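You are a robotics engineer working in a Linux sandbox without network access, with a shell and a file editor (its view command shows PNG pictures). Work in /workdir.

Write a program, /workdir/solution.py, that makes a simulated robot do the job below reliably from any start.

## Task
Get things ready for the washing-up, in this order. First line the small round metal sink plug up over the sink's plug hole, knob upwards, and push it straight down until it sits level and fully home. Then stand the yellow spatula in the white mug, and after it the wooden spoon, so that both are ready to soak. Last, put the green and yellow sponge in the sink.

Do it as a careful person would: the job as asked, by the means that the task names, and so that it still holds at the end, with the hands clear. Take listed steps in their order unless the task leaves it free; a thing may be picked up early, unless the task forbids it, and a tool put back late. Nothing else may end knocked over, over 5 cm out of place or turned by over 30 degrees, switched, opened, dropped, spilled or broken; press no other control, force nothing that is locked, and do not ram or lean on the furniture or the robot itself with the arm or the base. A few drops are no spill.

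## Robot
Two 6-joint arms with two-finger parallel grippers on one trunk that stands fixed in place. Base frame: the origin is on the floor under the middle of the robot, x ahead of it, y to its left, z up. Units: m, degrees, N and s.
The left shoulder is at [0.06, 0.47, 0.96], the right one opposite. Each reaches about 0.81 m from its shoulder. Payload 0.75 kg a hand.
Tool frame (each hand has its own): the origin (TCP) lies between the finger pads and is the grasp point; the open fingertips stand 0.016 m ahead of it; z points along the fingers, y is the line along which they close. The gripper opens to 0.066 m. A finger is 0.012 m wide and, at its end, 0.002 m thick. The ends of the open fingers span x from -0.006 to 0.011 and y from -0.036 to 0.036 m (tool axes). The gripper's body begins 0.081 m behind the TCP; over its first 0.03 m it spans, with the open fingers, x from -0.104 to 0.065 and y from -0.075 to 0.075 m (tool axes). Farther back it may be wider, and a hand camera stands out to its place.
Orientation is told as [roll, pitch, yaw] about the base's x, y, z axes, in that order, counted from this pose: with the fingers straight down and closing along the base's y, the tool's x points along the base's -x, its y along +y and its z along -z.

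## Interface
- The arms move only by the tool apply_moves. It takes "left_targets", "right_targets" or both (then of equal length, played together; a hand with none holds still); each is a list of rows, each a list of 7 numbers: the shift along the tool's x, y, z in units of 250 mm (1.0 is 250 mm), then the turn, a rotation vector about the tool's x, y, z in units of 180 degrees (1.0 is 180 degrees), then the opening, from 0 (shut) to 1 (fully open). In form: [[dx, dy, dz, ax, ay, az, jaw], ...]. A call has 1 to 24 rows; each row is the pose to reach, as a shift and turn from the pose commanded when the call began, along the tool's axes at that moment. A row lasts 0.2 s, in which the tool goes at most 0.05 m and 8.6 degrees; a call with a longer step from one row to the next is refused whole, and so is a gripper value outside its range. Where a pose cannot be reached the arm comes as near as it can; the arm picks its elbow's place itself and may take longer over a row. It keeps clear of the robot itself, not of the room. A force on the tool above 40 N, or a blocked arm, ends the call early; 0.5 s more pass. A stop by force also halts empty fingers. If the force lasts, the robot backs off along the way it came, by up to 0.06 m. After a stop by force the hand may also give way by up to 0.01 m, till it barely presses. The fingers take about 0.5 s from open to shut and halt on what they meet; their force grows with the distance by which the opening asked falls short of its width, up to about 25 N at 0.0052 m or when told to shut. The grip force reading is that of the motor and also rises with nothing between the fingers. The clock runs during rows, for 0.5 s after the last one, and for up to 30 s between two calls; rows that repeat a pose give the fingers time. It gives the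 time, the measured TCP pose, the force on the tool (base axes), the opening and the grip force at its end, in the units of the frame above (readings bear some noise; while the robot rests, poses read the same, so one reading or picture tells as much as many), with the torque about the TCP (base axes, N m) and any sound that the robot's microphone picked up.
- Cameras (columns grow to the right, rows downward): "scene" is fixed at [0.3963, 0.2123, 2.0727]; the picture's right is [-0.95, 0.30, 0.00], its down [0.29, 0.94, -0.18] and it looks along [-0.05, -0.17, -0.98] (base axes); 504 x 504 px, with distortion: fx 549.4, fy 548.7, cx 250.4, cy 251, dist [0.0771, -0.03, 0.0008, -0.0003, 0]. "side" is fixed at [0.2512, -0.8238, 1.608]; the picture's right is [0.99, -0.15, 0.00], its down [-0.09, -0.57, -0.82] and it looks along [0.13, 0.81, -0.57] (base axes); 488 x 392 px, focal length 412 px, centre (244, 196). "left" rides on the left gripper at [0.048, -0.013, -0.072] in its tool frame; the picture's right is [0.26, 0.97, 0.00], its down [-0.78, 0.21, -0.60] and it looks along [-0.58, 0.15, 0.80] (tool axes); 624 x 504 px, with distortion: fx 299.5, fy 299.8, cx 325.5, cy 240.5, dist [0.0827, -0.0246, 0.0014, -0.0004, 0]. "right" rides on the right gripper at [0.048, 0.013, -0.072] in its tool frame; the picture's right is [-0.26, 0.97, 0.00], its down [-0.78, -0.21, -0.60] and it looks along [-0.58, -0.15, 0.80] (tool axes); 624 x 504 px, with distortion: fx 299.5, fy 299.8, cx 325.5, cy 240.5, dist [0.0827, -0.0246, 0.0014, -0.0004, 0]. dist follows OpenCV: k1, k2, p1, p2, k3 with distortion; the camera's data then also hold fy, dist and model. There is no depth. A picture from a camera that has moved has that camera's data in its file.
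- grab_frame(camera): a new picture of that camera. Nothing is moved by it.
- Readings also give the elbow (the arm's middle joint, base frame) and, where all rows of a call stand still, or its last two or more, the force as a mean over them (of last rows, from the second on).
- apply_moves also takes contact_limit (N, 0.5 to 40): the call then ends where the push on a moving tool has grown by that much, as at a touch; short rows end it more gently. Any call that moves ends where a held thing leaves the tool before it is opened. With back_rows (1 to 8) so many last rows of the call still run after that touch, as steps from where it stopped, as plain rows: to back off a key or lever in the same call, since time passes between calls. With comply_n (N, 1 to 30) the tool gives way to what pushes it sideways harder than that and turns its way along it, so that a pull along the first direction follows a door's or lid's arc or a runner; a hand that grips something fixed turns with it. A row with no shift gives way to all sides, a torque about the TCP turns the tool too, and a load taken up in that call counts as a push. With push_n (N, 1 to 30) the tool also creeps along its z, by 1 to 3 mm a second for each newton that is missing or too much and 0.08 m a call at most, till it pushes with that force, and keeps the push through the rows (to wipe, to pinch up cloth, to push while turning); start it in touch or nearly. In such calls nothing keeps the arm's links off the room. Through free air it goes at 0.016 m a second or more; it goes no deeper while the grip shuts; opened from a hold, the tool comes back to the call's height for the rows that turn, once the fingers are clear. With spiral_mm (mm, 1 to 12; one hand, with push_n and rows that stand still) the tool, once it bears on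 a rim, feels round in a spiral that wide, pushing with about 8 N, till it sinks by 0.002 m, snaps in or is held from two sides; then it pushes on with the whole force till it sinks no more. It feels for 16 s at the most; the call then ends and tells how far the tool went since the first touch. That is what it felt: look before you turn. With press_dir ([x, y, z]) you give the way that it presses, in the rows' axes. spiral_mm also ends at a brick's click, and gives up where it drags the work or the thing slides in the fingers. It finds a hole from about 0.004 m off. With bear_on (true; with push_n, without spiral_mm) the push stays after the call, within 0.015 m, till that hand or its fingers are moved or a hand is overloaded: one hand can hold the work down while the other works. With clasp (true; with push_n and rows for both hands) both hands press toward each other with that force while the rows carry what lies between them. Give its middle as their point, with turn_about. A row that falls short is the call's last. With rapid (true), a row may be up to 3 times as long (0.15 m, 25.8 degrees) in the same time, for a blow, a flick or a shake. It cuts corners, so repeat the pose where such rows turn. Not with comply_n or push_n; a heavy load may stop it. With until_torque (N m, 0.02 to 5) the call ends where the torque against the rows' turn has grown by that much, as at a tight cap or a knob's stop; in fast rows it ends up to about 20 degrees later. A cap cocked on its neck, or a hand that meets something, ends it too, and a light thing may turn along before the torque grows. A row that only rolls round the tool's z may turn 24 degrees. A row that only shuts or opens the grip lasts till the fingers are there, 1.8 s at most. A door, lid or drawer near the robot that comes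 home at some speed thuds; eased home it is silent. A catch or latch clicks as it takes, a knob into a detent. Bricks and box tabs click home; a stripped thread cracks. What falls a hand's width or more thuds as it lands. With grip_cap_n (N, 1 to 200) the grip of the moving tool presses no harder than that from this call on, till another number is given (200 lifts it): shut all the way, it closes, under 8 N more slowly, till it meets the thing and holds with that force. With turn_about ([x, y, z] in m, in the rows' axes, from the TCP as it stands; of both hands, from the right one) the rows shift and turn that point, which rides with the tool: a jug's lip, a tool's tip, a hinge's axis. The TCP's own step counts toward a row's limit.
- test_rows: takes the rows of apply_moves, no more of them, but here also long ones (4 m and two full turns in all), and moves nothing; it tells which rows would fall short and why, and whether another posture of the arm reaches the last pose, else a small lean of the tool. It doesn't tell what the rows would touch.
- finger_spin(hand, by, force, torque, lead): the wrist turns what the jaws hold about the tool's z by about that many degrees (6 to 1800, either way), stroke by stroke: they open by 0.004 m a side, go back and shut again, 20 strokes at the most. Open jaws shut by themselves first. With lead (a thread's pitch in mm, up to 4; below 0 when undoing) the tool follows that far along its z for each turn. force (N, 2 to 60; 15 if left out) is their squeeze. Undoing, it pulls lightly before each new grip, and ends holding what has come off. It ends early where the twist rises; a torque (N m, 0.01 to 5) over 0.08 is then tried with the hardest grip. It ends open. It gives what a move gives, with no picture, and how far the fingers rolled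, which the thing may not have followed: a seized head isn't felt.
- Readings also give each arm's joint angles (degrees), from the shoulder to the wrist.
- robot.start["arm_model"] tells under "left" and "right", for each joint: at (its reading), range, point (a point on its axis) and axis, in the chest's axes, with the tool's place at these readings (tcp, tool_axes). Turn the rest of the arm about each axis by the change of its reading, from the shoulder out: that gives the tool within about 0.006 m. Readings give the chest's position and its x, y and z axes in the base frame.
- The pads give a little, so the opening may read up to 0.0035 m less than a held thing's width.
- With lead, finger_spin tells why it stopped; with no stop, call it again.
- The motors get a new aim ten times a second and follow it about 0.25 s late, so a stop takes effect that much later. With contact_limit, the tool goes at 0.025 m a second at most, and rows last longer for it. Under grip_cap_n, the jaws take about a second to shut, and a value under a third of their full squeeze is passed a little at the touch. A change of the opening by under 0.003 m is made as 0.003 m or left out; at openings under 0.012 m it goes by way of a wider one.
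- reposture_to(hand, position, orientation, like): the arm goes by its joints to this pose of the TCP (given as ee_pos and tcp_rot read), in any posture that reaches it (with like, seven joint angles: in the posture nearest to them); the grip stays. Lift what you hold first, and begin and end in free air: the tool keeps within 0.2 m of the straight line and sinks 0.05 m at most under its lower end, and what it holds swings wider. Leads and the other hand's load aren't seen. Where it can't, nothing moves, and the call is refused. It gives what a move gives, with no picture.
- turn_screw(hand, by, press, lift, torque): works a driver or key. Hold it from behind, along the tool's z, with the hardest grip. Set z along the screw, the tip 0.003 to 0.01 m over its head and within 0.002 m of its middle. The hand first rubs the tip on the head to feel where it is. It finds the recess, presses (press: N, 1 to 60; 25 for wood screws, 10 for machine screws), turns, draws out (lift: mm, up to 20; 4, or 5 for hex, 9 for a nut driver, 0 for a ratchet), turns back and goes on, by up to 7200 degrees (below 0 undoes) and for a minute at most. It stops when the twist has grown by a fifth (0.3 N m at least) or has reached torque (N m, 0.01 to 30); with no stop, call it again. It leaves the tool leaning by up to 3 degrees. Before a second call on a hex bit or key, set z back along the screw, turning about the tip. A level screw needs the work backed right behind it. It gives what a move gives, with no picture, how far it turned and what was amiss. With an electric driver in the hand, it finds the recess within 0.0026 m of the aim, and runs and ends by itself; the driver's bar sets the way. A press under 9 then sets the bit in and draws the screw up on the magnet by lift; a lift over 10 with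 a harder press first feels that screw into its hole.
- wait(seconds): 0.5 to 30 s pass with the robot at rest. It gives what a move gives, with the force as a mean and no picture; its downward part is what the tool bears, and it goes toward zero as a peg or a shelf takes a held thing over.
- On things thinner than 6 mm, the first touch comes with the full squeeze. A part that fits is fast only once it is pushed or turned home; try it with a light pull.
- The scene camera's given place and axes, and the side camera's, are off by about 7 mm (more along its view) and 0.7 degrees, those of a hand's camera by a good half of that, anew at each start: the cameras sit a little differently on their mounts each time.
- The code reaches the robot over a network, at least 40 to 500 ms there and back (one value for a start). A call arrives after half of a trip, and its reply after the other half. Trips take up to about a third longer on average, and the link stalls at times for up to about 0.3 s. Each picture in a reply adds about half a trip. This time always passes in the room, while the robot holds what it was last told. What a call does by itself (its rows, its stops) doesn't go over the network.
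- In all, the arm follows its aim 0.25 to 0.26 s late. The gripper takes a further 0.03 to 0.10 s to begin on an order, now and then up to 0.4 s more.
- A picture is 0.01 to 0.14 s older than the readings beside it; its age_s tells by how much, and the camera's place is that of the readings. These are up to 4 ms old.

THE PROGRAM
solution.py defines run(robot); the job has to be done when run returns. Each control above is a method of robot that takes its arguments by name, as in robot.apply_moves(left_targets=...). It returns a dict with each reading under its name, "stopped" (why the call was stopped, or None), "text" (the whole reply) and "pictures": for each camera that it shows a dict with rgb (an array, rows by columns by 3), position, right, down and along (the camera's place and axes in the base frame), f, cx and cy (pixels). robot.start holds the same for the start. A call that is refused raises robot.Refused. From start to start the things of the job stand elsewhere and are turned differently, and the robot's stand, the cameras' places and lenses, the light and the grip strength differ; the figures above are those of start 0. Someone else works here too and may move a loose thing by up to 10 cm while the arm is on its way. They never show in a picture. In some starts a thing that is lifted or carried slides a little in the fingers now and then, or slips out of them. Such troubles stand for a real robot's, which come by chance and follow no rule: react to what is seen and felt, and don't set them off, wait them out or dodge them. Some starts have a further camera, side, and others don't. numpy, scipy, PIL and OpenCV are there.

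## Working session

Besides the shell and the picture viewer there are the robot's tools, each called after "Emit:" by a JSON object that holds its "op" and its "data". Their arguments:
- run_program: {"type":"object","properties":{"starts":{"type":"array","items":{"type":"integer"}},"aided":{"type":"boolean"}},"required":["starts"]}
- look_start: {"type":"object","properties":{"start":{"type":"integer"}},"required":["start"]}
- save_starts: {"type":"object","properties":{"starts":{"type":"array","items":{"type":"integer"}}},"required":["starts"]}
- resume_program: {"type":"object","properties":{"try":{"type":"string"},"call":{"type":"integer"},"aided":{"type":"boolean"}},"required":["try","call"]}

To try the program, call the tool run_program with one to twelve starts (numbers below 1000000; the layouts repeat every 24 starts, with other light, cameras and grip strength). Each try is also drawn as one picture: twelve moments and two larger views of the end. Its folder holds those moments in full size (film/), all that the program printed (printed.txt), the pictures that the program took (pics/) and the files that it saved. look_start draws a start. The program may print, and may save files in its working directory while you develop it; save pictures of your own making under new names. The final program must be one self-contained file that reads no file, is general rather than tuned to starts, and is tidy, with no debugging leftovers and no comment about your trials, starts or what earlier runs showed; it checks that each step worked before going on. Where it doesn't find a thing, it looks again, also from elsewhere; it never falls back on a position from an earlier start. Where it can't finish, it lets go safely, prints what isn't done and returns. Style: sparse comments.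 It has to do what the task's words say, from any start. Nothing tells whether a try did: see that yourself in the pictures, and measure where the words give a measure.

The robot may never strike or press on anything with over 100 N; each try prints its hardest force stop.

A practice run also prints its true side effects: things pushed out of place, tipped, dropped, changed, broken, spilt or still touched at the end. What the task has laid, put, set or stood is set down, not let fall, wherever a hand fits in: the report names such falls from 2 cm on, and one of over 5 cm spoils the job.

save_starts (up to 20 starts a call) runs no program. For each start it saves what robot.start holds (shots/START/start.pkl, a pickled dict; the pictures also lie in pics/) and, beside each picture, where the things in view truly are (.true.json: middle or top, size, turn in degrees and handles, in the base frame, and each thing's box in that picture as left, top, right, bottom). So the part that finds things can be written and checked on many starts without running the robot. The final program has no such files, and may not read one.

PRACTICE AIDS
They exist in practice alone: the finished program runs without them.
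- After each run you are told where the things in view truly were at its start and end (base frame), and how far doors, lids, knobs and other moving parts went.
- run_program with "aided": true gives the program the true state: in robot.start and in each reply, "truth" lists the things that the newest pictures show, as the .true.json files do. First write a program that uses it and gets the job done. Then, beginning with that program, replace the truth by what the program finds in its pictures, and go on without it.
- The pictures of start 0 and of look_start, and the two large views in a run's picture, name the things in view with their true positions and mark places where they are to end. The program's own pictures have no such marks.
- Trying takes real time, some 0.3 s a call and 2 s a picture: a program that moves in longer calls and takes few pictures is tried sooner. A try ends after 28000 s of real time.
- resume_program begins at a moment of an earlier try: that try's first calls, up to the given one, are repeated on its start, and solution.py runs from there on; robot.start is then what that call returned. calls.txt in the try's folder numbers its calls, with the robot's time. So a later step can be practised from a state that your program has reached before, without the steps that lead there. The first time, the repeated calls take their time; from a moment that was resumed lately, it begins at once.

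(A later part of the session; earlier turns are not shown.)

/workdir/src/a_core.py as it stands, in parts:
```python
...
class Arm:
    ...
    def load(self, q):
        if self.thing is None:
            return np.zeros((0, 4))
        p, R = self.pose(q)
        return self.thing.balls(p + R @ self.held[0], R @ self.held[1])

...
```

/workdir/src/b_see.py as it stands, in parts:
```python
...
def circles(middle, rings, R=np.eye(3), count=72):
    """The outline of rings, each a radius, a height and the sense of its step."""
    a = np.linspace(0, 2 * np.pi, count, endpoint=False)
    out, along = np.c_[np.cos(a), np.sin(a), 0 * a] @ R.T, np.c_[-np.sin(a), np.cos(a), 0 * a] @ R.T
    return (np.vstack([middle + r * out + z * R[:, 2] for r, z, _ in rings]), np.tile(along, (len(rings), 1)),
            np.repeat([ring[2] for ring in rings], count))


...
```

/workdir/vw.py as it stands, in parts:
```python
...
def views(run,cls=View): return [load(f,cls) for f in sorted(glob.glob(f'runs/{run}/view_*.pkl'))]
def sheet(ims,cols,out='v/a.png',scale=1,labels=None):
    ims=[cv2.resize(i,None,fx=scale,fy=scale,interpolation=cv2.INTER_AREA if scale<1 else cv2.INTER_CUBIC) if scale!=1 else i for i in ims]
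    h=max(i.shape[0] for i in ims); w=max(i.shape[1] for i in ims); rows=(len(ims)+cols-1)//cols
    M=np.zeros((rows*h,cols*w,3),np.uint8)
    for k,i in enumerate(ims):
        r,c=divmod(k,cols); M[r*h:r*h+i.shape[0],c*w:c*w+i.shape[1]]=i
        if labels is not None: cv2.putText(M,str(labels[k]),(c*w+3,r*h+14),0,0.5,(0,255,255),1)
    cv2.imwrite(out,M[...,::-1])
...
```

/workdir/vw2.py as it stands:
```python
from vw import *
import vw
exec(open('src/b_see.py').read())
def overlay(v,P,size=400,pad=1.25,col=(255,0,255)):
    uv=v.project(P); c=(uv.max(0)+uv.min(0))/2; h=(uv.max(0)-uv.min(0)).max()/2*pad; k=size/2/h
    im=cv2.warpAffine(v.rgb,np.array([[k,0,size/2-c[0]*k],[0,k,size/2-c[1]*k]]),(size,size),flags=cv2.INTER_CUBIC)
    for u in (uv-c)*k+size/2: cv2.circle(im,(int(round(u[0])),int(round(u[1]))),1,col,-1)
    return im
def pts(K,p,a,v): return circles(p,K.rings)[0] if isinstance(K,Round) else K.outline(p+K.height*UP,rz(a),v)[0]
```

```bash
cd /workdir && cat $(find runs/011_start2 -name log.txt) | cut -c1-200 | head -130
```

```text
    mv l 3.4 n 18 to [0.239  0.5192 1.1204] err [-1.  -0.8  0.4] 0.4 q [ 15 -32 107   0 104  15] F [9 0 8] w 0.066 
    mv r 6.6 n 18 to [ 0.2381 -0.5186  1.1178] err [-1.9  1.4 -2.2] 0.3 q [-15 -32 108   0 104 -15] F [ 9 -1  8] w 0.066 
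      TRUE plug (0.323, -0.105, 0.923) 161.0 0
      TRUE spatula (0.418, 0.352, 0.913) -173.0 0
      TRUE mug (0.496, 0.236, 0.957) -102.0 0
      TRUE wooden spoon (0.33, 0.15, 0.918) -90.0 0
      TRUE sponge (0.324, -0.269, 0.926) None None
  view 0 scene
   search plug hole 0.84 [ 0.618 -0.21   0.74 ] 0
   refine plug hole [ 0.6174 -0.2105  0.74  ] 0 fits 1.00 seen 1.00
   search mug 0.78 [0.4954 0.2475 0.91  ] 0
   search mug 0.35 [ 0.5854 -0.1985  0.74  ] 0
   refine mug [0.4962 0.2482 0.91  ] 0 fits 0.98 seen 1.00
   spot => True
   search sponge 0.99 [ 0.3209 -0.2655  0.91  ] 79
   search sponge 0.00 [ 0.4229 -0.3675  0.74  ] -3
   refine sponge [ 0.3201 -0.2665  0.91  ] 79 fits 1.00 seen 1.00
   spot => True
   search spatula 0.85 [0.4144 0.3465 0.91  ] 6
   search spatula 0.00 [ 0.4264 -0.2535  0.74  ] -10
   refine spatula [0.416  0.3474 0.91  ] 6 fits 0.50 seen 1.00
   spot => True
   search spoon 0.96 [0.3279 0.1455 0.91  ] -90
   search spoon 0.17 [ 0.4239 -0.0525  0.74  ] 133
   refine spoon [0.3286 0.147  0.91  ] -90 fits 0.90 seen 1.00
   spot => True
   search plug 0.77 [ 0.3198 -0.1054  0.91  ] 0
   search plug 0.43 [ 0.6118 -0.201   0.74  ] 0
   refine plug [ 0.3201 -0.1047  0.91  ] 0 fits 0.65 seen 1.00
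   spot => True
   route right margin 0.000
    mv r 18.2 n 18 to [0.3316 0.003  1.0706] err [ 2.3 -1.7  2.1] 0.2 q [60 30 45  0 90  0] F [-10 -20  -9] w 0.066 
  view 1 right t 19.3  fixed True tcp [ 0.3309 -0.0009  1.0648] innov [-0.7 -3.9 -5.8] [-0.9  1.8 -1.8]
   route right margin 0.000
    mv r 23.1 n 20 to [ 0.1714 -0.0089  1.0233] err [ 0.  -0.4 -2.6] 0.7 q [ 93  10  94 -47  62  82] F [-1 17  1] w 0.066 
  view 2 right t 24.2  fixed True tcp [ 0.1746 -0.0104  1.0216] innov [ 3.3 -1.6 -1.7] [-0.  -0.2 -0. ]
   route right margin 0.000
    mv r 29.7 n 44 to [ 0.3981 -0.1384  1.0281] err [-0.9 -0.8  2.3] 0.6 q [ 29   9  95  46  62 -86] F [0 1 6] w 0.066 
  view 3 right t 30.8  fixed True tcp [ 0.399  -0.1382  1.0307] innov [0.9 0.1 2.6] [ 0.2 -0.2 -0.5]
   route right margin 0.000
    mv r 34.3 n 21 to [ 0.2659 -0.1076  1.0255] err [ 1.2  1.3 -0.4] 0.5 q [ 61 -13 122   0  25  -2] F [ 9 10  1] w 0.066 
  view 4 right t 35.4  fixed True tcp [ 0.2658 -0.1069  1.0259] innov [-0.1  0.7  0.5] [ 0.  -0.1 -0. ]
  view 5 scene
   search plug 0.49 [ 0.3205 -0.1043  0.91  ] 0
   refine plug [ 0.3146 -0.1075  0.91  ] 0 fits 0.76 seen 0.62
   spot => FAILED
   route right margin 0.000
    mv r 40.0 n 19 to [ 0.2367 -0.52    1.1179] err [-3.3 -0.1 -2.1] 0.6 q [-17 -32 107  -1 102 -19] F [ 3  1 -8] w 0.066 
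  view 6 scene
   search plug 0.78 [ 0.3205 -0.105   0.91  ] 0
   refine plug [ 0.32   -0.1047  0.91  ] 0 fits 0.68 seen 1.00
   spot => True
   choose plug cost 0.0 p [0.0001 0.0001 0.0314] tilt 16 yaw 55 open 0.056
   nudge 
   grip right (0.056,) -> 0.0561 force 0.0
   route right margin 0.000
    mv r 44.9 n 18 to [ 0.299  -0.1362  1.0791] err [ 1.4 -0.1  3.2] 0.5 q [55 -1 89  0 75 -2] F [ -6 -11  -6] w 0.0561 
  view 7 right t 46.0  fixed True tcp [ 0.2994 -0.1355  1.0792] innov [0.4 0.6 0. ] [ 0.  -0.1  0. ]
   search plug 0.53 [ 0.3201 -0.1053  0.91  ] 0
   refine plug [ 0.3202 -0.1047  0.9098] 0 fits 0.89 seen 1.00
   confirm => True
    mv r 48.5 n 5 to [ 0.3101 -0.1194  0.9964] err [-0.6 -1.3 -2.5] 0.3 q [55  4 98  0 60 -2] F [2 0 7] w 0.0561 
  view 8 right t 49.6  fixed False tcp [ 0.31   -0.1193  0.996 ] innov [-0.1  0.  -0.4] [-0.1  0.   0. ]
   search plug 0.51 [ 0.3197 -0.104   0.9098] 0
   refine plug [ 0.3198 -0.1044  0.9096] 0 fits 0.89 seen 1.00
   confirm => True
    mv r 51.3 n 2 to [ 0.3159 -0.1086  0.9607] err [-0.8  0.2  0.5] 0.3 q [ 55   8 100  -1  55  -1] F [2 1 6] w 0.0561 
    mv r 52.7 n 1 to [ 0.3201 -0.1039  0.9406] err [0.2 0.4 0.6] 0.1 q [ 55  10 101  -1  51  -2] F [1 2 7] w 0.0561 
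   nudge 
   grip right (0,) -> 0.0189 force 25.9
    mv r 55.5 n 2 to [ 0.3212 -0.1034  0.9784] err [ 1.2  0.5 -1.7] 0.5 q [55  8 96  0 58 -2] F [ 1  2 -8] w 0.0189 
   pick => True
   route right margin 0.000
    mv r 58.8 n 15 to [ 0.5539 -0.1446  0.8248] err [-0.6  1.4  3.5] 0.3 q [35 46 65 -4 52  9] F [3 2 4] w 0.0189 
      TRUE plug (0.561, -0.145, 0.808) 131.0 0
  view 9 right t 59.9  fixed False tcp [ 0.5538 -0.1448  0.8244] innov [-0.  -0.2 -0.5] [-0.  0. -0.]
   search plug hole 0.57 [ 0.6154 -0.211   0.74  ] 0
   refine plug hole [ 0.6141 -0.2098  0.7415] 0 fits 0.78 seen 0.81
   refine plug [ 0.5536 -0.1451  0.7937] 0 fits 0.82 seen 0.71
    mv r 61.9 n 5 to [ 0.6147 -0.2094  0.8125] err [0.4 0.2 0.4] 0.4 q [25 52 56 -1 54 -2] F [-22 -10   2] w 0.0189 
    mv r 63.3 n 1 to [ 0.6139 -0.2128  0.782 ] err [-0.3 -3.2 -2.2] 0.8 q [25 55 56 -1 52 -1] F [-3 -1  5] w 0.0189 
    mv r 64.6 n 1 to [ 0.6163 -0.2095  0.786 ] err [1.9 0.1 1.9] 0.3 q [25 55 55 -1 53 -1] F [-22 -11   2] w 0.0189 
    mv r 65.8 n 1 to [ 0.6125 -0.21    0.7799] err [-1.8 -0.4 -4.4] 0.5 q [26 55 56 -1 52 -1] F [27 12 -8] w 0.0189 
    mv r 67.0 n 1 to [ 0.6153 -0.2087  0.7867] err [1.  0.9 2.6] 0.4 q [26 55 55 -1 53 -1] F [-2 -2 -8] w 0.0189 
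    mv r 68.2 n 1 to [ 0.6135 -0.2094  0.7825] err [-0.8  0.3 -1.7] 0.1 q [26 55 56 -1 52 -1] F [26 12 -7] w 0.0189 
    mv r 69.4 n 1 to [ 0.6152 -0.2088  0.787 ] err [0.8 0.8 2.9] 0.3 q [26 55 55 -1 53 -1] F [ 4  2 -7] w 0.0189 
    mv r 70.6 n 1 to [ 0.6125 -0.2109  0.7814] err [-1.8 -1.3 -2.8] 0.4 q [25 55 56 -1 52 -1] F [24 12 -7] w 0.0189 
    mv r 72.0 n 1 to [ 0.618  -0.2078  0.7772] err [3.6 1.8 7.2] 1.1 q [25 56 56  0 50 -2] F [-15  -6   4] w 0.0189 
      TRUE plug (0.626, -0.208, 0.761) 131.0 1
  view 10 right t 73.1  fixed False tcp [ 0.6181 -0.2078  0.7771] innov [ 0.1 -0.  -0.1] [ 0. -0. -0.]
   refine plug hole [ 0.6138 -0.2102  0.741 ] 0 fits 0.78 seen 0.56
   plug_offset [ 0.6138 -0.2102  0.741 ] [-6.9 -6.2  0. ]
    mv r 74.8 n 1 to [ 0.6242 -0.2019  0.7768] err [-0.7 -0.2 -0.4] 0.4 q [26 59 49 -1 55 -1] F [-23 -11   4] w 0.0189 
    mv r 76.0 n 1 to [ 0.624  -0.2023  0.7697] err [-1.  -0.7 -0.5] 0.1 q [26 59 50 -1 53 -1] F [1 1 6] w 0.0189 
      TRUE plug (0.632, -0.203, 0.753) 131.0 0
  view 11 right t 77.1  fixed False tcp [ 0.6242 -0.2023  0.7696] innov [ 0.2 -0.  -0.1] [ 0.1 -0.  -0.1]
   refine plug hole [ 0.6139 -0.2103  0.7405] 0 fits 0.76 seen 0.51
   plug_offset [ 0.6139 -0.2103  0.7405] [-4.1 -9.7  0. ]
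    mv r 78.8 n 1 to [ 0.6286 -0.1922  0.7772] err [0.3 0.4 0.1] 0.4 q [26 61 45 -1 56 -1] F [-25 -13   3] w 0.0189 
    mv r 80.0 n 1 to [ 0.6268 -0.1921  0.7699] err [-1.5  0.5 -0.3] 0.6 q [26 62 45 -1 56  0] F [-26 -12   6] w 0.0189 
      TRUE plug (0.635, -0.192, 0.754) 131.0 0
  view 12 right t 81.1  fixed False tcp [ 0.627  -0.1921  0.77  ] innov [0.2 0.  0.1] [ 0. -0. -0.]
   refine plug hole [ 0.6142 -0.2102  0.7408] 0 fits 0.70 seen 0.51
   plug_offset [ 0.6142 -0.2102  0.7408] [-5.5 -2.   0. ]
    mv r 82.5 n 1 to [ 0.6337 -0.1906  0.7778] err [ 1.2 -0.5  0.7] 0.3 q [26 63 42 -1 58  0] F [-26 -12   3] w 0.0189 
    mv r 83.7 n 1 to [ 0.6334 -0.1906  0.7701] err [ 0.9 -0.6 -0.1] 0.2 q [26 63 42 -1 57 -1] F [7 4 5] w 0.0189 
      TRUE plug (0.641, -0.191, 0.753) 132.0 0
  view 13 right t 84.8  fixed False tcp [ 0.6335 -0.1905  0.7699] innov [ 0.1  0.1 -0.2] [ 0. -0.  0.]
   refine plug hole [ 0.6143 -0.2102  0.7408] 0 fits 0.81 seen 0.50
   plug_offset [ 0.6143 -0.2102  0.7408] [ 4.3 -6.2  0. ]
    mv r 86.6 n 1 to [ 0.6277 -0.186   0.7717] err [-1.4 -1.7 -5.5] 0.7 q [27 63 42 -2 58  0] F [28 14 -8] w 0.0189 
    mv r 87.9 n 1 to [ 0.6306 -0.1831  0.7827] err [1.4 1.3 5.7] 0.5 q [27 63 40 -2 60  1] F [-24 -12   2] w 0.0189 
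    mv r 89.1 n 1 to [ 0.6264 -0.1853  0.7714] err [-2.8 -1.  -5.9] 0.6 q [27 63 42 -2 58  1] F [29 16 -7] w 0.0189 
    mv r 90.3 n 1 to [ 0.6313 -0.1821  0.7825] err [2.1 2.3 5.5] 0.8 q [27 63 40 -2 60  0] F [-27 -14   3] w 0.0189 
    mv r 91.5 n 1 to [ 0.6275 -0.186   0.7716] err [-1.7 -1.7 -5.7] 0.7 q [27 63 42 -2 58  0] F [30 15 -8] w 0.0189 
    mv r 92.8 n 1 to [ 0.631  -0.1832  0.7826] err [1.8 1.2 5.6] 0.7 q [27 63 40 -2 60  0] F [-26 -13   2] w 0.0189 
    mv r 94.0 n 1 to [ 0.6275 -0.1845  0.7738] err [-1.7 -0.2 -3.5] 0.6 q [27 63 42 -2 59  0] F [19  9 -7] w 0.0189 
    mv r 95.4 n 1 to [ 0.6279 -0.1836  0.7698] err [-1.3  0.8 -0.4] 0.1 q [27 63 43 -1 57  0] F [12  8  6] w 0.0189 
      TRUE plug (0.636, -0.184, 0.754) 132.0 0
  view 14 right t 96.5  fixed False tcp [ 0.6279 -0.1837  0.7702] innov [ 0.  -0.1  0.4] [0.1 0.1 0.1]
   refine plug hole [ 0.6143 -0.2097  0.7409] 0 fits 0.73 seen 0.51
   plug_offset [ 0.6143 -0.2097  0.7409] [-2.7 -8.3  0. ]
    mv r 98.2 n 1 to [ 0.6335 -0.1752  0.7809] err [2.8 0.1 3.8] 0.5 q [28 65 37 -2 60  1] F [-22 -12   3] w 0.0189 
    mv r 99.4 n 1 to [ 0.6278 -0.1763  0.7715] err [-2.8 -1.  -5.8] 0.9 q [28 64 39 -2 59  1] F [25 12 -7] w 0.0189 
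    mv r 100.7 n 1 to [ 0.6329 -0.1735  0.7836] err [2.2 1.9 6.6] 1.1 q [28 64 37 -2 60  1] F [-24 -13   2] w 0.0189 
    mv r 101.9 n 1 to [ 0.6285 -0.1755  0.7721] err [-2.1 -0.1 -5.2] 0.7 q [28 64 39 -2 59  1] F [ 7  4 -7] w 0.0189 
    mv r 103.1 n 1 to [ 0.6336 -0.1741  0.7828] err [2.9 1.3 5.8] 0.8 q [28 64 37 -2 60  1] F [-13  -7   4] w 0.0189 
    mv r 104.3 n 1 to [ 0.6295 -0.1782  0.7712] err [-1.1 -2.9 -6.1] 1.1 q [28 64 39 -2 59  1] F [30 16 -7] w 0.0189 
    mv r 105.5 n 1 to [ 0.6303 -0.1756  0.7767] err [-0.3 -0.2 -0.4] 0.3 q [28 64 38 -2 60  2] F [-18 -10   1] w 0.0189 
    mv r 106.7 n 1 to [ 0.6327 -0.1745  0.7771] err [2.  0.9 7.1] 0.8 q [28 64 38 -2 59  1] F [-14  -7   6] w 0.0189 
```

View /workdir/runs/011_start2/film.png

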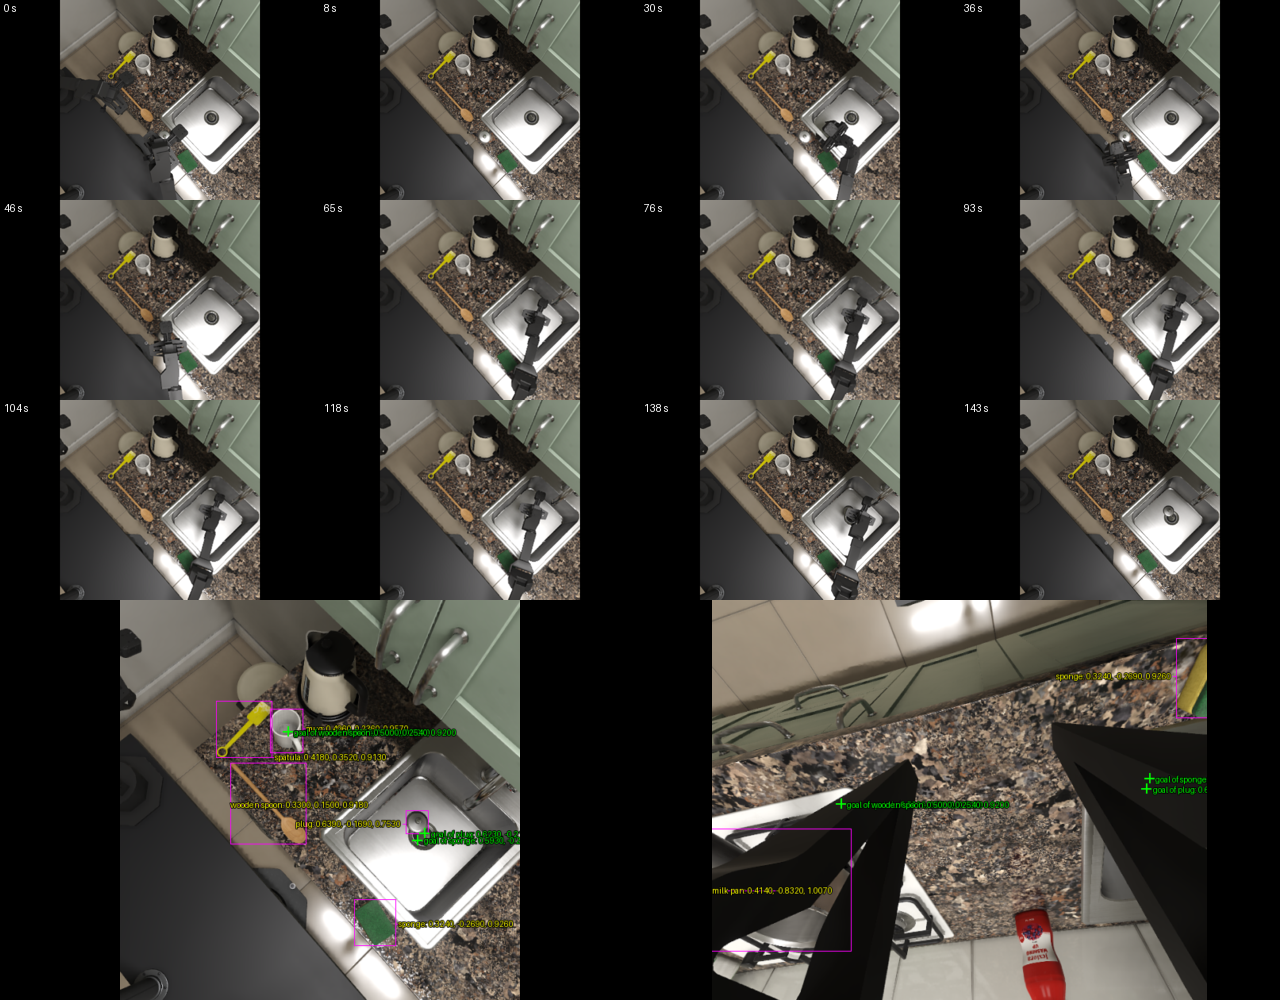

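```bash
cd /workdir && for r in 006_start0 007_start3 008_start3 009_start3; do echo == $r; ls runs/$r | grep -c view; cut -c1-170 runs/$r/printed.txt | tail -22; done; cat src/exp6.py src/exp7.py
```

```text
== 006_start0
23
== 007_start3
12
== 008_start3
0
== 009_start3
0
def run(robot):
    sh={'reading':robot.start}; R=Arm(robot,'right',sh)
    q=rad([-10,20,60,5,60,10]); R.follow(R.arc(q)); aimq=R.q+softness(R.q)[0]+R.lead
    out={}
    for name,ts in (('ease',(0.6,0.9,1)),('one',(1,)),('rep',(1,1,1,1)),('lin',(0.25,0.5,0.75,1))):
        for size in (0.3,1.0):
            lag=[]
            for sgn in (1,-1):
                for k in range(8):
                    d=sgn*rad([0.5,-0.5,1,0.7,-0.7,0.7])*(size if k else 4)
                    p0,R0=R.chain(aimq)[:2]
                    rows=[[*map(float,R0.T@(p-p0)/0.25),*map(float,turn_of(R0.T@Rr)/np.pi),1.0] for p,Rr in (R.chain(aimq+d*t)[:2] for t in ts)]
                    R.call('apply_moves',right_targets=rows); aimq=aimq+d
                    lag.append(np.degrees(aimq-R.q))
            lag=np.array(lag).reshape(2,8,6); out[name,size]=lag
            log(name,size,'gap/2',np.round((lag[0,1:].mean(0)-lag[1,1:].mean(0))/2,2),'sd',np.round(lag[:,1:].std(1).mean(0),2))
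    _pk.dump(out,open('lag.pkl','wb'))
def run(robot):
    sh={'reading':robot.start}
    R=Arm.__new__(Arm); R.robot,R.hand,R.shared=robot,'right',sh
    HT=np.array([0.573,-0.21,0.74]); back=-unit(at(HT-[0.06,-0.47,0],0))
    def axes(): return Rotation.from_euler('xyz',R.read('tcp_rot'),degrees=True).as_matrix()@ry(np.pi)
    def off(tag):
        t={t['name']:t for t in robot.grab_frame(camera='right')['truth']}['plug']; d=np.array(t['centre'])-HT; log(tag,'TRUE',d*1000,'tilt',t['tilt'],'tcp',R.read('ee_pos'),'F',R.read('contact_force'),'w',R.read('width')); return d
    def shift(v): s=axes().T@v/0.25; R.call('apply_moves',right_targets=[[*map(float,s*t),0,0,0,0] for t in (0.5,1,1)])
    R.call('wait',seconds=0.5); off('start')
    for n in (4,12,20,26,30):
        R.call('apply_moves',right_targets=[[0]*7]*10,push_n=n,press_dir=[float(x) for x in axes().T@unit(-UP+0.2*back)]); d=off('push %d'%n)
        if norm(d[:2])>0.001: shift(-at(d,0)); off(' shifted')
    for k in range(5): shift(0.01*UP); off('up')
```

```bash
cd /workdir && python3 - <<'E'
import json
d=json.load(open('shots/2/pics/000_scene.true.json'))
print({k:v for k,v in d.items() if k!='things'})
for t in d['things']:
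    print({k:v for k,v in t.items() if k!='box'})
E
for r in 006_start0 007_start3 008_start3 009_start3; do echo == $r; grep -h -i -E "TRUE|push|click|sound" runs/$r/log.txt | cut -c1-190 | tail -14; done
```

```text
{'time_s': 0.0}
{'name': 'plug', 'centre': [0.323, -0.105, 0.923], 'size': [0.068, 0.068, 0.027], 'yaw': 161.0, 'tilt': 0, 'foot_top_z': [0.91, 0.937], 'handles': [[0.323, -0.105, 0.932]]}
{'name': 'kitchen sink plug hole', 'top': [0.623, -0.211, 0.74], 'size': [0.024, 0.024], 'yaw': -90.0}
{'name': 'spatula', 'centre': [0.418, 0.352, 0.913], 'size': [0.205, 0.044, 0.007], 'yaw': -173.0, 'tilt': 0, 'foot_top_z': [0.909, 0.916]}
{'name': 'mug', 'centre': [0.496, 0.236, 0.957], 'size': [0.116, 0.078, 0.095], 'yaw': -102.0, 'tilt': 0, 'foot_top_z': [0.91, 1.005], 'handles': [[0.485, 0.184, 0.965]]}
{'name': 'wooden spoon', 'centre': [0.33, 0.15, 0.918], 'size': [0.299, 0.048, 0.016], 'yaw': -90.0, 'tilt': 0, 'foot_top_z': [0.91, 0.926], 'handles': [[0.33, 0.209, 0.916]]}
{'name': 'sponge', 'centre': [0.324, -0.269, 0.926], 'corners': [[0.362, -0.231, 0.913], [0.303, -0.219, 0.913], [0.286, -0.307, 0.927], [0.345, -0.319, 0.913]], 'top_z': 0.942}
{'name': 'sink bowl inside', 'top': [0.593, -0.211, 0.74], 'size': [0.306, 0.346], 'yaw': -90.0}
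{'name': 'kettle switch', 'centre': [0.573, 0.212, 0.948], 'handles': [[0.569, 0.21, 0.952]], 'moves': 'turns', 'axis': [0.5, -0.87, 0.0], 'pivot': [0.607, 0.232, 0.948], 'now': 0.0, 'shut_open': [0.0, 14.0]}
{'name': 'kettle lid', 'centre': [0.671, 0.264, 1.125], 'handles': [[0.67, 0.281, 1.148]], 'moves': 'turns', 'axis': [1.0, 0.0, 0.0], 'pivot': [0.67, 0.206, 1.125], 'now': -0.0, 'shut_open': [0.0, 82.0]}
== 006_start0
  view 1 right mounted fixed True tcp [ 0.3535 -0.0323  1.0674] innov [  7.8 -17.7  -1.3] [-0.77 -1.21  2.06]
  view 2 right mounted fixed True tcp [ 0.4085 -0.163   1.0234] innov [ 2.4 -1.4  1.3] [0.02 0.4  0.18]
  view 3 right mounted fixed True tcp [ 0.1869 -0.022   1.0278] innov [ 0.8 -0.9 -0.7] [-0.03 -0.2   0.19]
  view 4 right mounted fixed True tcp [ 0.2739 -0.1273  1.024 ] innov [ 0.2 -0.  -0.2] [-0.02 -0.08 -0.02]
  view 5 right mounted fixed True tcp [ 0.3361 -0.0883  1.1307] innov [ 0.1 -0.1  1.2] [0.02 0.2  0.2 ]
push 4 [ 0.9458  0.2205 -1.35  ] [-23.6, -12.1, 8.4] 0.0196
push 10 [ 1.801   0.562  -1.2794] [-15.9, -7.5, 12.5] 0.0196
push 18 [ 3.4246  1.5881 -1.6771] [-20.7, -10.0, 19.4] 0.0196
push 26 [ 6.1367  2.7492 -4.5049] [13.9, 6.3, -0.7] 0.0194
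== 007_start3
pressed TRUE [ 0. -1. 13.] tilt 0 tcp [ 2.1397 -0.9706 -1.1766] F [14.9, 7.6, 0.7] w 0.019
pressed TRUE [ 0. -1. 13.] tilt 0 tcp [ 2.1514 -0.9155 -1.1843] F [11.0, 5.2, -0.5] w 0.019
eased TRUE [ 0. -1. 20.] tilt 1 tcp [ 1.5897 -1.2713  5.2075] F [-8.4, -5.2, -4.9] w 0.019
side TRUE [ 0.  3. 23.] tilt 1 tcp [1.6585 3.0677 7.8198] F [3.2, 0.4, -3.8] w 0.019
side TRUE [-2.  7. 23.] tilt 1 tcp [-0.1379  7.3989  8.2957] F [0.7, -1.3, -1.5] w 0.019
side TRUE [-4. 11. 24.] tilt 1 tcp [-1.8302 10.9356  8.5501] F [9.9, 3.7, -3.5] w 0.019
side TRUE [-5. 13. 24.] tilt 1 tcp [-3.2866 13.3367  8.8921] F [-0.5, -1.5, -2.5] w 0.019
up TRUE [-6. 14. 24.] tilt 1 tcp [-4.2111 14.2487  8.9885] F [7.5, 4.1, -5.2] w 0.019
up TRUE [-7. 13. 24.] tilt 1 tcp [-5.3758 13.7595  9.079 ] F [2.9, 0.6, -6.9] w 0.019
up TRUE [-9. 14. 25.] tilt 2 tcp [-6.6753 14.1686  9.6197] F [11.7, 7.4, -9.6] w 0.019
up TRUE [-10.  13.  28.] tilt 2 tcp [-7.6695 13.8733 12.8716] F [5.3, 3.6, -8.9] w 0.019
again TRUE [ 2.  1. 19.] tilt 1 tcp [3.8399 1.7389 3.914 ] F [-20.4, -11.0, 3.1] w 0.019
spiral TRUE [-1. -2. 13.] tilt 0 tcp [ 1.3607 -1.1384 -4.1389] F [-0.2, 1.7, 15.9] w 0.019
open TRUE [ 0. -3. 14.] tilt 0 tcp [-3.1164  5.4285 -6.6724] F [-5.7, 3.2, 11.4] w 0.065
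== 008_start3
== 009_start3
 shifted TRUE [ 4.  3. 13.] tilt 0 tcp [0.5771, -0.2015, 0.7687] F [22.2, 11.6, 4.9] w 0.019
push 12 TRUE [ 4.  3. 13.] tilt 0 tcp [0.5769, -0.2012, 0.7683] F [9.1, 4.2, 15.2] w 0.019
 shifted TRUE [ 3.  2. 13.] tilt 0 tcp [0.5757, -0.2011, 0.7684] F [21.9, 12.2, 9.9] w 0.019
push 20 TRUE [ 2.  2. 13.] tilt 0 tcp [0.5747, -0.2012, 0.7633] F [9.5, 5.2, 24.3] w 0.0186
 shifted TRUE [ 3.  2. 13.] tilt 0 tcp [0.5746, -0.2011, 0.7632] F [18.1, 9.7, 22.0] w 0.0186
push 26 TRUE [ 3.  2. 13.] tilt 0 tcp [0.5755, -0.2007, 0.7629] F [13.4, 7.7, 34.0] w 0.0186
 shifted TRUE [ 3.  2. 13.] tilt 0 tcp [0.5753, -0.2005, 0.763] F [21.5, 12.8, 27.9] w 0.0186
push 30 TRUE [ 3.  2. 13.] tilt 0 tcp [0.575, -0.2002, 0.7632] F [2.2, 1.9, 2.2] w 0.0186
 shifted TRUE [ 3.  2. 14.] tilt 1 tcp [0.5748, -0.2001, 0.7634] F [17.3, 9.5, 1.1] w 0.0186
up TRUE [ 1.  1. 14.] tilt 0 tcp [0.5725, -0.2016, 0.7632] F [17.8, 9.8, -6.2] w 0.0186
up TRUE [-3. -1. 16.] tilt 1 tcp [0.5692, -0.2037, 0.7658] F [14.4, 9.1, -9.5] w 0.0186
up TRUE [-3. -1. 27.] tilt 1 tcp [0.5697, -0.204, 0.7768] F [15.6, 8.6, -8.7] w 0.0186
up TRUE [-4. -1. 36.] tilt 1 tcp [0.5687, -0.2044, 0.786] F [12.8, 7.3, -9.5] w 0.0186
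up TRUE [-4. -1. 46.] tilt 1 tcp [0.5678, -0.2048, 0.7956] F [10.1, 6.8, -7.7] w 0.0186
```

```bash
cd /workdir && ls start0 start0/pics; python3 -c "
import cv2
a=cv2.imread('start0/pics/000_scene.png');b=cv2.imread('start0/pics/000_side.png');print(a.shape,b.shape)
import numpy as np
a=cv2.resize(a[200:420,150:504],None,fx=2.5,fy=2.5,interpolation=cv2.INTER_CUBIC);b=cv2.resize(b[120:300,134:488],None,fx=2.5,fy=2.5,interpolation=cv2.INTER_CUBIC)
cv2.imwrite('v/a.png',np.vstack([a,b]))"
```

```text
start0:
pics

start0/pics:
000_left.json
000_left.png
000_right.json
000_right.png
000_scene.json
000_scene.png
000_side.json
000_side.png
(504, 504, 3) (392, 488, 3)
```

View /workdir/v/a.png

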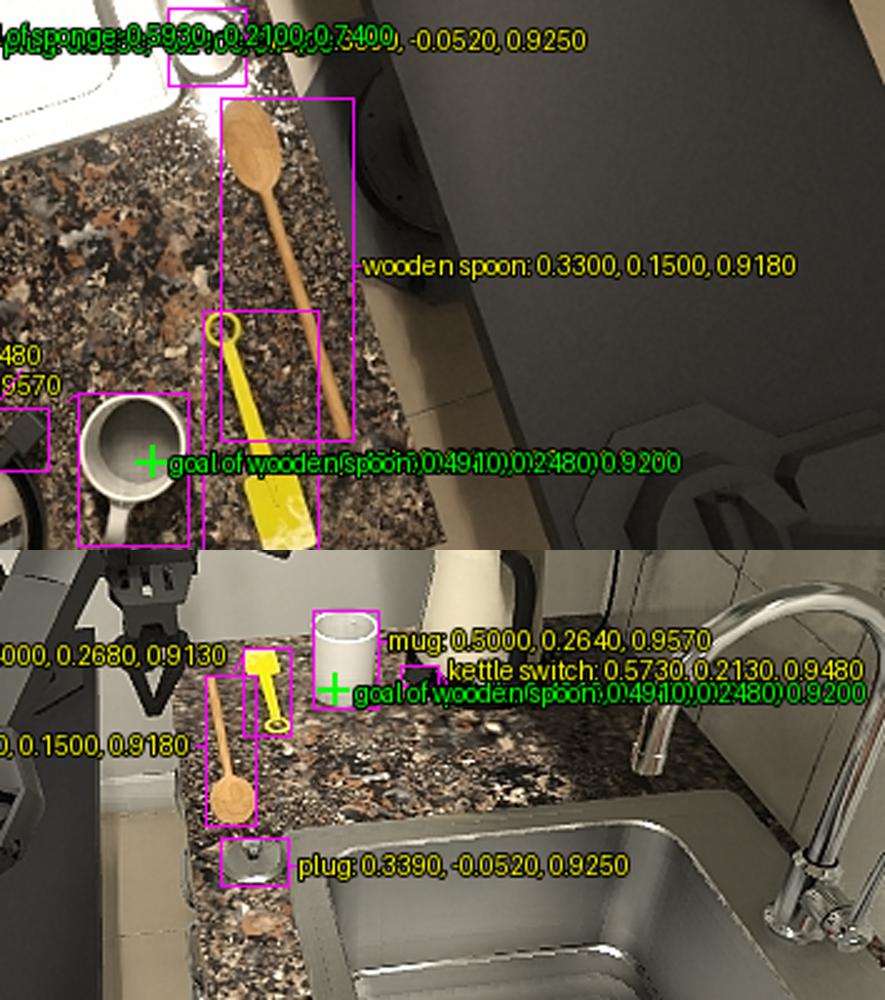

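```bash
cd /workdir && cat > w1.py <<'E'
from vw2 import *
V=views('011_start2')
hole=np.array([0.6141,-0.2100,0.741])
ims=[];lab=[]
for k in (9,10,11,13,16,17):
    v=V[k]; P=circles(hole,[(0.045,0,0)],count=24)[0]
    if k==9: P=circles(np.array([0.5536,-0.1451,0.7937]),[(0.045,0,0)],count=24)[0]
    ims.append(overlay(v,P,330,1.25)); lab.append(k)
for r in ('006_start0','007_start3','009_start3'):
    W=views(r); print(r,[(i,w.tag) for i,w in enumerate(W)])
sheet(ims,3,labels=lab)
E
python3 w1.py; grep -n "view" runs/006_start0/log.txt | cut -c1-120 | tail -8; sed -n 130,175p runs/011_start2/log.txt | cut -c1-160
```

```text
006_start0 [(0, 'scene'), (1, 'right'), (2, 'right'), (3, 'right'), (4, 'right'), (5, 'right'), (6, 'right'), (7, 'right'), (8, 'right'), (9, 'right'), (10, 'right'), (11, 'right'), (12, 'right'), (13, 'right'), (14, 'right'), (15, 'right'), (16, 'right'), (17, 'right'), (18, 'right'), (19, 'right'), (20, 'right'), (21, 'right'), (22, 'scene')]
007_start3 [(0, 'scene'), (1, 'right'), (2, 'right'), (3, 'right'), (4, 'right'), (5, 'right'), (6, 'right'), (7, 'right'), (8, 'right'), (9, 'right'), (10, 'right'), (11, 'right')]
009_start3 []
117:  view 15 right mounted fixed False tcp [ 0.6342 -0.2312  0.7678] innov [ 0.1  0.1 -0. ] [-0.01  0.03  0.  ]
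122:  view 16 right mounted fixed False tcp [ 0.6351 -0.2309  0.7678] innov [0.1 0.1 0. ] [ 0.01 -0.02  0.  ]
127:  view 17 right mounted fixed False tcp [ 0.6371 -0.2296  0.7675] innov [0.5 0.3 0.1] [ 0.06 -0.12  0.01]
135:  view 18 right mounted fixed False tcp [ 0.6394 -0.2288  0.7647] innov [ 0.  -0.   0.1] [-0.05 -0.03 -0.04]
142:  view 19 right mounted fixed False tcp [ 0.6382 -0.2292  0.7644] innov [ 0.  -0.1 -0. ] [-0.    0.01 -0.01]
147:  view 20 right mounted fixed False tcp [ 0.6128 -0.241   0.8042] innov [-0.2 -0.1  0.1] [-0.01  0.02 -0.  ]
154:  view 21 right mounted fixed False tcp [ 0.5857 -0.2498  0.8597] innov [-0.3 -0.1  0. ] [-0.02  0.04  0.  ]
160:  view 22 scene
    mv r 106.7 n 1 to [ 0.6327 -0.1745  0.7771] err [2.  0.9 7.1] 0.8 q [28 64 38 -2 59  1] F [-14  -7   6] w 0.0189 
      TRUE plug (0.641, -0.175, 0.761) 132.0 1
  view 15 right t 107.8  fixed False tcp [ 0.6328 -0.1745  0.7768] innov [ 0.1 -0.  -0.3] [ 0. -0. -0.]
   refine plug hole [ 0.6137 -0.2095  0.7415] 0 fits 0.57 seen 0.56
   plug_offset [ 0.6137 -0.2095  0.7415] [ 2.2 -5.5  0. ]
    mv r 109.3 n 1 to [ 0.6297 -0.1693  0.7758] err [-0.9 -0.3 -1.3] 0.1 q [28 65 36 -2 61  2] F [-27 -15   3] w 0.0189 
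    mv r 110.5 n 1 to [ 0.6307 -0.1689  0.777 ] err [ 0.1  0.1 -0.1] 0.0 q [28 66 35 -2 61  2] F [-27 -15   3] w 0.0189 
   nudge [-0.0066 -0.0031 -0.0291] F [16.6, 7.4, 13.1] at [ 0.6326 -0.1678  0.7659]
   nudge [0.0086 0.004  0.038 ] F [-27.1, -15.3, 2.3] at [ 0.6335 -0.1678  0.7848]
   nudge 
   grip right (0.056,) -> 0.0558 force 0.0
    mv r 117.8 n 3 to [ 0.6166 -0.1739  0.8282] err [ -1.8   0.3 -16. ] 1.4 q [29 58 41 -2 65  2] F [28 14 -5] w 0.0558 
   seat => True
      TRUE plug (0.639, -0.169, 0.753) 132.0 0
  view 16 right t 118.9  fixed False tcp [ 0.6162 -0.1739  0.8283] innov [-0.3 -0.   0.1] [-0.   0.1  0. ]
   refine plug hole [ 0.6139 -0.2101  0.7416] 0 fits 0.64 seen 0.65
   plug_offset [ 0.6139 -0.2101  0.7416] [6.4 0.8 0. ]
   choose plug cost 0.0 p [0.0001 0.     0.0314] tilt 16 yaw 25 open 0.056
   nudge 
   grip right (0.056,) -> 0.0558 force 0.1
   route right margin 0.000
    mv r 121.6 n 4 to [ 0.6061 -0.2172  0.8317] err [ 0.7 -1.   1.1] 0.2 q [25 48 60 -1 55 -2] F [25 12 -4] w 0.0558 
  view 17 right t 123.0  fixed False tcp [ 0.6059 -0.2174  0.8318] innov [-0.3 -0.2  0.1] [ 0.  0. -0.]
   search plug 0.31 [ 0.6187 -0.2154  0.7416] 0
   refine plug [ 0.6155 -0.216   0.7451] 0 fits 0.43 seen 1.00
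   confirm => True
    mv r 124.8 n 2 to [ 0.6128 -0.2172  0.7984] err [2.2 1.1 2.7] 0.3 q [25 52 58 -1 52 -2] F [-19  -8   4] w 0.0558 
    mv r 126.0 n 1 to [ 0.6091 -0.2196  0.7905] err [-1.5 -1.4 -5.4] 0.4 q [25 52 60 -1 50 -2] F [12  6 -9] w 0.0558 
    mv r 127.2 n 1 to [ 0.6113 -0.2182  0.7993] err [0.7 0.1 3.6] 0.3 q [25 52 59 -1 52 -2] F [ 0 -1 -8] w 0.0558 
    mv r 128.4 n 1 to [ 0.6082 -0.2181  0.7931] err [-2.4  0.2 -2.7] 0.2 q [25 52 60 -1 50 -2] F [2 0 3] w 0.0558 
    mv r 129.7 n 1 to [ 0.6131 -0.2173  0.8007] err [2.5 1.  5.1] 0.6 q [25 52 59 -1 51 -2] F [-21  -9   2] w 0.0558 
    mv r 130.9 n 1 to [ 0.6082 -0.219   0.7915] err [-2.4 -0.8 -4.4] 0.5 q [25 52 61 -1 50 -2] F [23 10 -7] w 0.0558 
    mv r 132.1 n 1 to [ 0.6128 -0.2172  0.8002] err [2.2 1.1 4.6] 0.6 q [25 52 59 -1 51 -2] F [-21  -9   3] w 0.0558 
    mv r 133.5 n 1 to [ 0.6145 -0.2155  0.7751] err [-1.1  0.5 -0.4] 0.2 q [25 55 58 -1 50 -2] F [-19  -8   4] w 0.0558 
   nudge 
   grip right (0,) -> 0.0 force 15.2
   nudge 
   grip right (0.056,) -> 0.0561 force 0.1
    mv r 137.9 n 5 to [ 0.6151 -0.2153  0.8512] err [-0.5 -0.6 -5. ] 0.5 q [25 49 53  0 60 -2] F [ 0  0 -8] w 0.0561 
   pick => FAILED
  view 18 scene
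   search plug 0.20 [ 0.6679 -0.1191  0.74  ] 0
   spot => FAILED
   route right margin -0.008
    mv r 142.5 n 20 to [ 0.2368 -0.5221  1.1218] err [-3.3 -2.2  1.8] 0.8 q [-18 -32 107  -1 103 -20] F [ 9 -2  6] w 0.0561 
  view 19 scene
```

View /workdir/v/a.png

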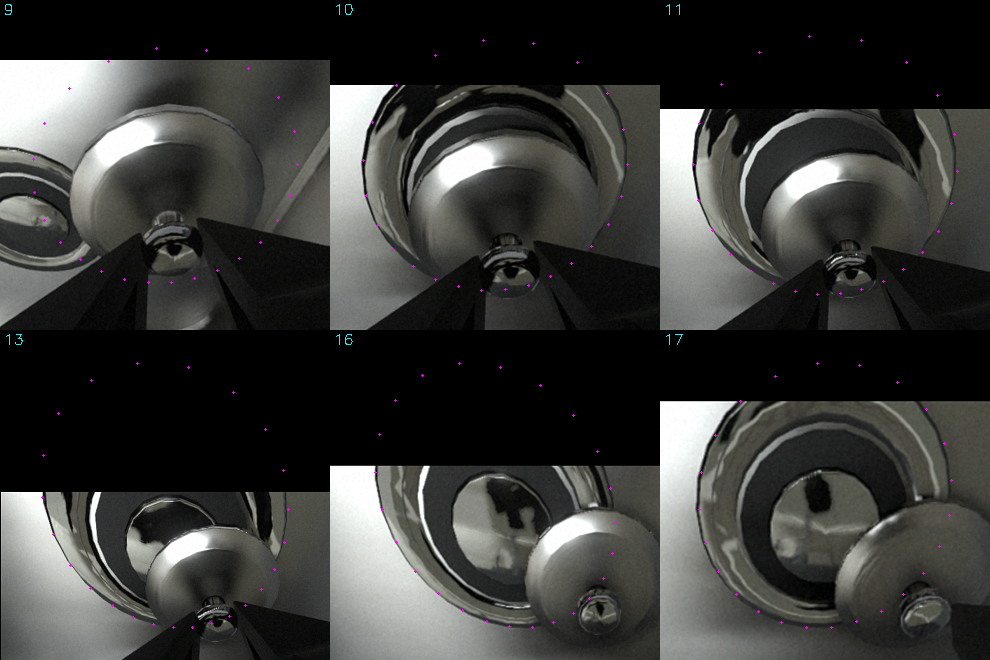

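```bash
cd /workdir && grep -E "view|TRUE|hole|off" runs/006_start0/log.txt | cut -c1-130 | tail -32; echo; grep -E "view|TRUE|hole" runs/007_start3/log.txt | cut -c1-130 | head -24
```

```text
  view 3 right mounted fixed True tcp [ 0.1869 -0.022   1.0278] innov [ 0.8 -0.9 -0.7] [-0.03 -0.2   0.19]
  view 4 right mounted fixed True tcp [ 0.2739 -0.1273  1.024 ] innov [ 0.2 -0.  -0.2] [-0.02 -0.08 -0.02]
  view 5 right mounted fixed True tcp [ 0.3361 -0.0883  1.1307] innov [ 0.1 -0.1  1.2] [0.02 0.2  0.2 ]
  view 6 right mounted fixed False tcp [ 0.3464 -0.0782  1.0132] innov [-0.2 -0.2 -0.5] [-0.06  0.04  0.01]
  view 7 right mounted fixed False tcp [ 0.3476 -0.0708  0.9433] innov [-0.2 -0.2 -0.5] [-0.07  0.05  0.  ]
  view 8 right mounted fixed False tcp [ 0.3473 -0.0703  0.9421] innov [0. 0. 0.] [ 0.05 -0.03  0.  ]
  view 9 right mounted fixed False tcp [ 0.3493 -0.0722  0.9958] innov [ 0.  -0.   0.7] [ 0.08  0.05 -0.05]
  view 10 right mounted fixed False tcp [ 0.5716 -0.2594  0.8185] innov [-0.2 -0.2 -0.5] [-0.03  0.05 -0.01]
   search plug hole 0.26 [ 0.6061 -0.2357  0.74  ] 0
   refine plug hole [ 0.6067 -0.2358  0.738 ] 0.0 fits 0.24 seen 0.80
  view 11 right mounted fixed False tcp [ 0.5898 -0.1708  0.8014] innov [-0.  -0.2  0.1] [-0.02  0.03 -0.01]
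   search plug hole 0.42 [ 0.6316 -0.2282  0.74  ] 0
   refine plug hole [ 0.6321 -0.2283  0.7387] 0.0 fits 0.51 seen 0.86
  view 12 right mounted fixed False tcp [ 0.6457 -0.3079  0.8   ] innov [ 0.2 -0.  -0. ] [ 0.02  0.04 -0.1 ]
   search plug hole 0.56 [ 0.6316 -0.2297  0.74  ] 0
   refine plug hole [ 0.63   -0.2318  0.7423] 0.0 fits 0.52 seen 0.81
  view 13 right mounted fixed False tcp [ 0.6333 -0.2307  0.7885] innov [-0.1  0.5  0.1] [0.01 0.01 0.27]
  view 14 right mounted fixed False tcp [ 0.6329 -0.2317  0.7759] innov [-0.3 -0.1 -0.7] [-0.07  0.   -0.03]
  view 15 right mounted fixed False tcp [ 0.6342 -0.2312  0.7678] innov [ 0.1  0.1 -0. ] [-0.01  0.03  0.  ]
in hand [11.2341  0.9123 24.3026] vs hole [ 0.3375 -0.0678 -1.0663]
  view 16 right mounted fixed False tcp [ 0.6351 -0.2309  0.7678] innov [0.1 0.1 0. ] [ 0.01 -0.02  0.  ]
in hand [11.3584  1.5664 23.8139] vs hole [ 0.7933  0.8274 -0.5603]
  view 17 right mounted fixed False tcp [ 0.6371 -0.2296  0.7675] innov [0.5 0.3 0.1] [ 0.06 -0.12  0.01]
in hand [ 9.4068  0.2732 26.2719] vs hole [ 5.9624  1.9491 -2.6628]
  view 18 right mounted fixed False tcp [ 0.6394 -0.2288  0.7647] innov [ 0.  -0.   0.1] [-0.05 -0.03 -0.04]
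in hand [10.0065  0.2216 23.0223] vs hole [ 7.0572  2.2111 -2.603 ]
  view 19 right mounted fixed False tcp [ 0.6382 -0.2292  0.7644] innov [ 0.  -0.1 -0. ] [-0.    0.01 -0.01]
  view 20 right mounted fixed False tcp [ 0.6128 -0.241   0.8042] innov [-0.2 -0.1  0.1] [-0.01  0.02 -0.  ]
plug vs hole [-0.1161 -1.7524  5.6523]
  view 21 right mounted fixed False tcp [ 0.5857 -0.2498  0.8597] innov [-0.3 -0.1  0. ] [-0.02  0.04  0.  ]
plug vs hole [-0.6225 -2.2622  8.7   ]
  view 22 scene

  view 0 scene
   search plug hole 0.83 [ 0.568 -0.206  0.74 ] 0
   refine plug hole [ 0.5668 -0.2058  0.74  ] 0.0 fits 0.97 seen 1.00
  view 1 right mounted fixed True tcp [0.2819 0.0074 1.0656] innov [-4.9 -0.3 -1.2] [2.66 3.87 0.27]
  view 2 right mounted fixed True tcp [ 0.132  -0.0183  1.026 ] innov [3.2 2.2 0.9] [-0.81 -0.37 -0.52]
  view 3 right mounted fixed True tcp [ 0.3644 -0.1323  1.0264] innov [-1.5  0.3  1.1] [ 0.58 -0.15 -0.34]
  view 4 right mounted fixed True tcp [ 0.2289 -0.1104  1.0276] innov [-0.5  0.2 -0.1] [ 0.06 -0.12 -0.06]
  view 5 right mounted fixed True tcp [ 0.2514 -0.0615  1.1304] innov [ 0.3  0.2 -0.3] [ 0.08 -0.04  0.06]
  view 6 right mounted fixed False tcp [ 0.2559 -0.0513  1.014 ] innov [-0.1  0.   0.3] [ 0.03 -0.01  0.01]
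  view 7 right mounted fixed False tcp [ 0.2611 -0.0475  0.9388] innov [-0.  -0.2  0. ] [ 0.01 -0.01 -0.01]
  view 8 right mounted fixed False tcp [ 0.2608 -0.0478  0.9389] innov [-0.  -0.1  0. ] [ 0. -0. -0.]
  view 9 right mounted fixed False tcp [ 0.261  -0.0465  0.9891] innov [0.1 0.3 0.5] [ 0.06 -0.02  0.01]
  view 10 right mounted fixed False tcp [ 0.5029 -0.1439  0.8207] innov [0.3 0.2 0.9] [-0.01 -0.12  0.06]
   search plug hole 0.43 [ 0.5693 -0.2093  0.74  ] 0
   refine plug hole [ 0.5664 -0.2068  0.7434] 0.0 fits 0.65 seen 0.61
hover TRUE [-2. -2. 27.] tilt 1 tcp [ 0.3595 -1.7638 12.2458] F [-16.2, -7.2, 1.3] w 0.019
low TRUE [-1.  1. 19.] tilt 1 tcp [0.5393 1.1772 3.8839] F [-1.2, -0.1, -7.9] w 0.019
press 0 TRUE [-1.  1. 19.] tilt 1 tcp [0.5393 1.1772 3.8839] F [-1.2, -0.1, -7.9] w 0.019
press 1 TRUE [ 1.  2. 21.] tilt 1 tcp [2.5959 1.7575 5.7126] F [-0.4, -0.1, -4.6] w 0.019
press 2 TRUE [ 1.  2. 19.] tilt 1 tcp [3.113  2.0038 4.3386] F [20.9, 11.8, -6.4] w 0.019
press 3 TRUE [ 2.  0. 18.] tilt 1 tcp [3.482  0.3414 3.0743] F [17.9, 10.9, -4.7] w 0.019
press 4 TRUE [ 0. -1. 14.] tilt 1 tcp [ 2.0814 -0.7472 -0.1693] F [18.1, 10.2, -6.3] w 0.019
press 5 TRUE [ 0. -1. 14.] tilt 1 tcp [ 1.8403 -1.0019 -0.8379] F [19.9, 11.1, -3.5] w 0.019
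press 6 TRUE [ 0. -1. 13.] tilt 0 tcp [ 1.9544 -1.0839 -1.2019] F [16.6, 9.1, 0.1] w 0.019
```

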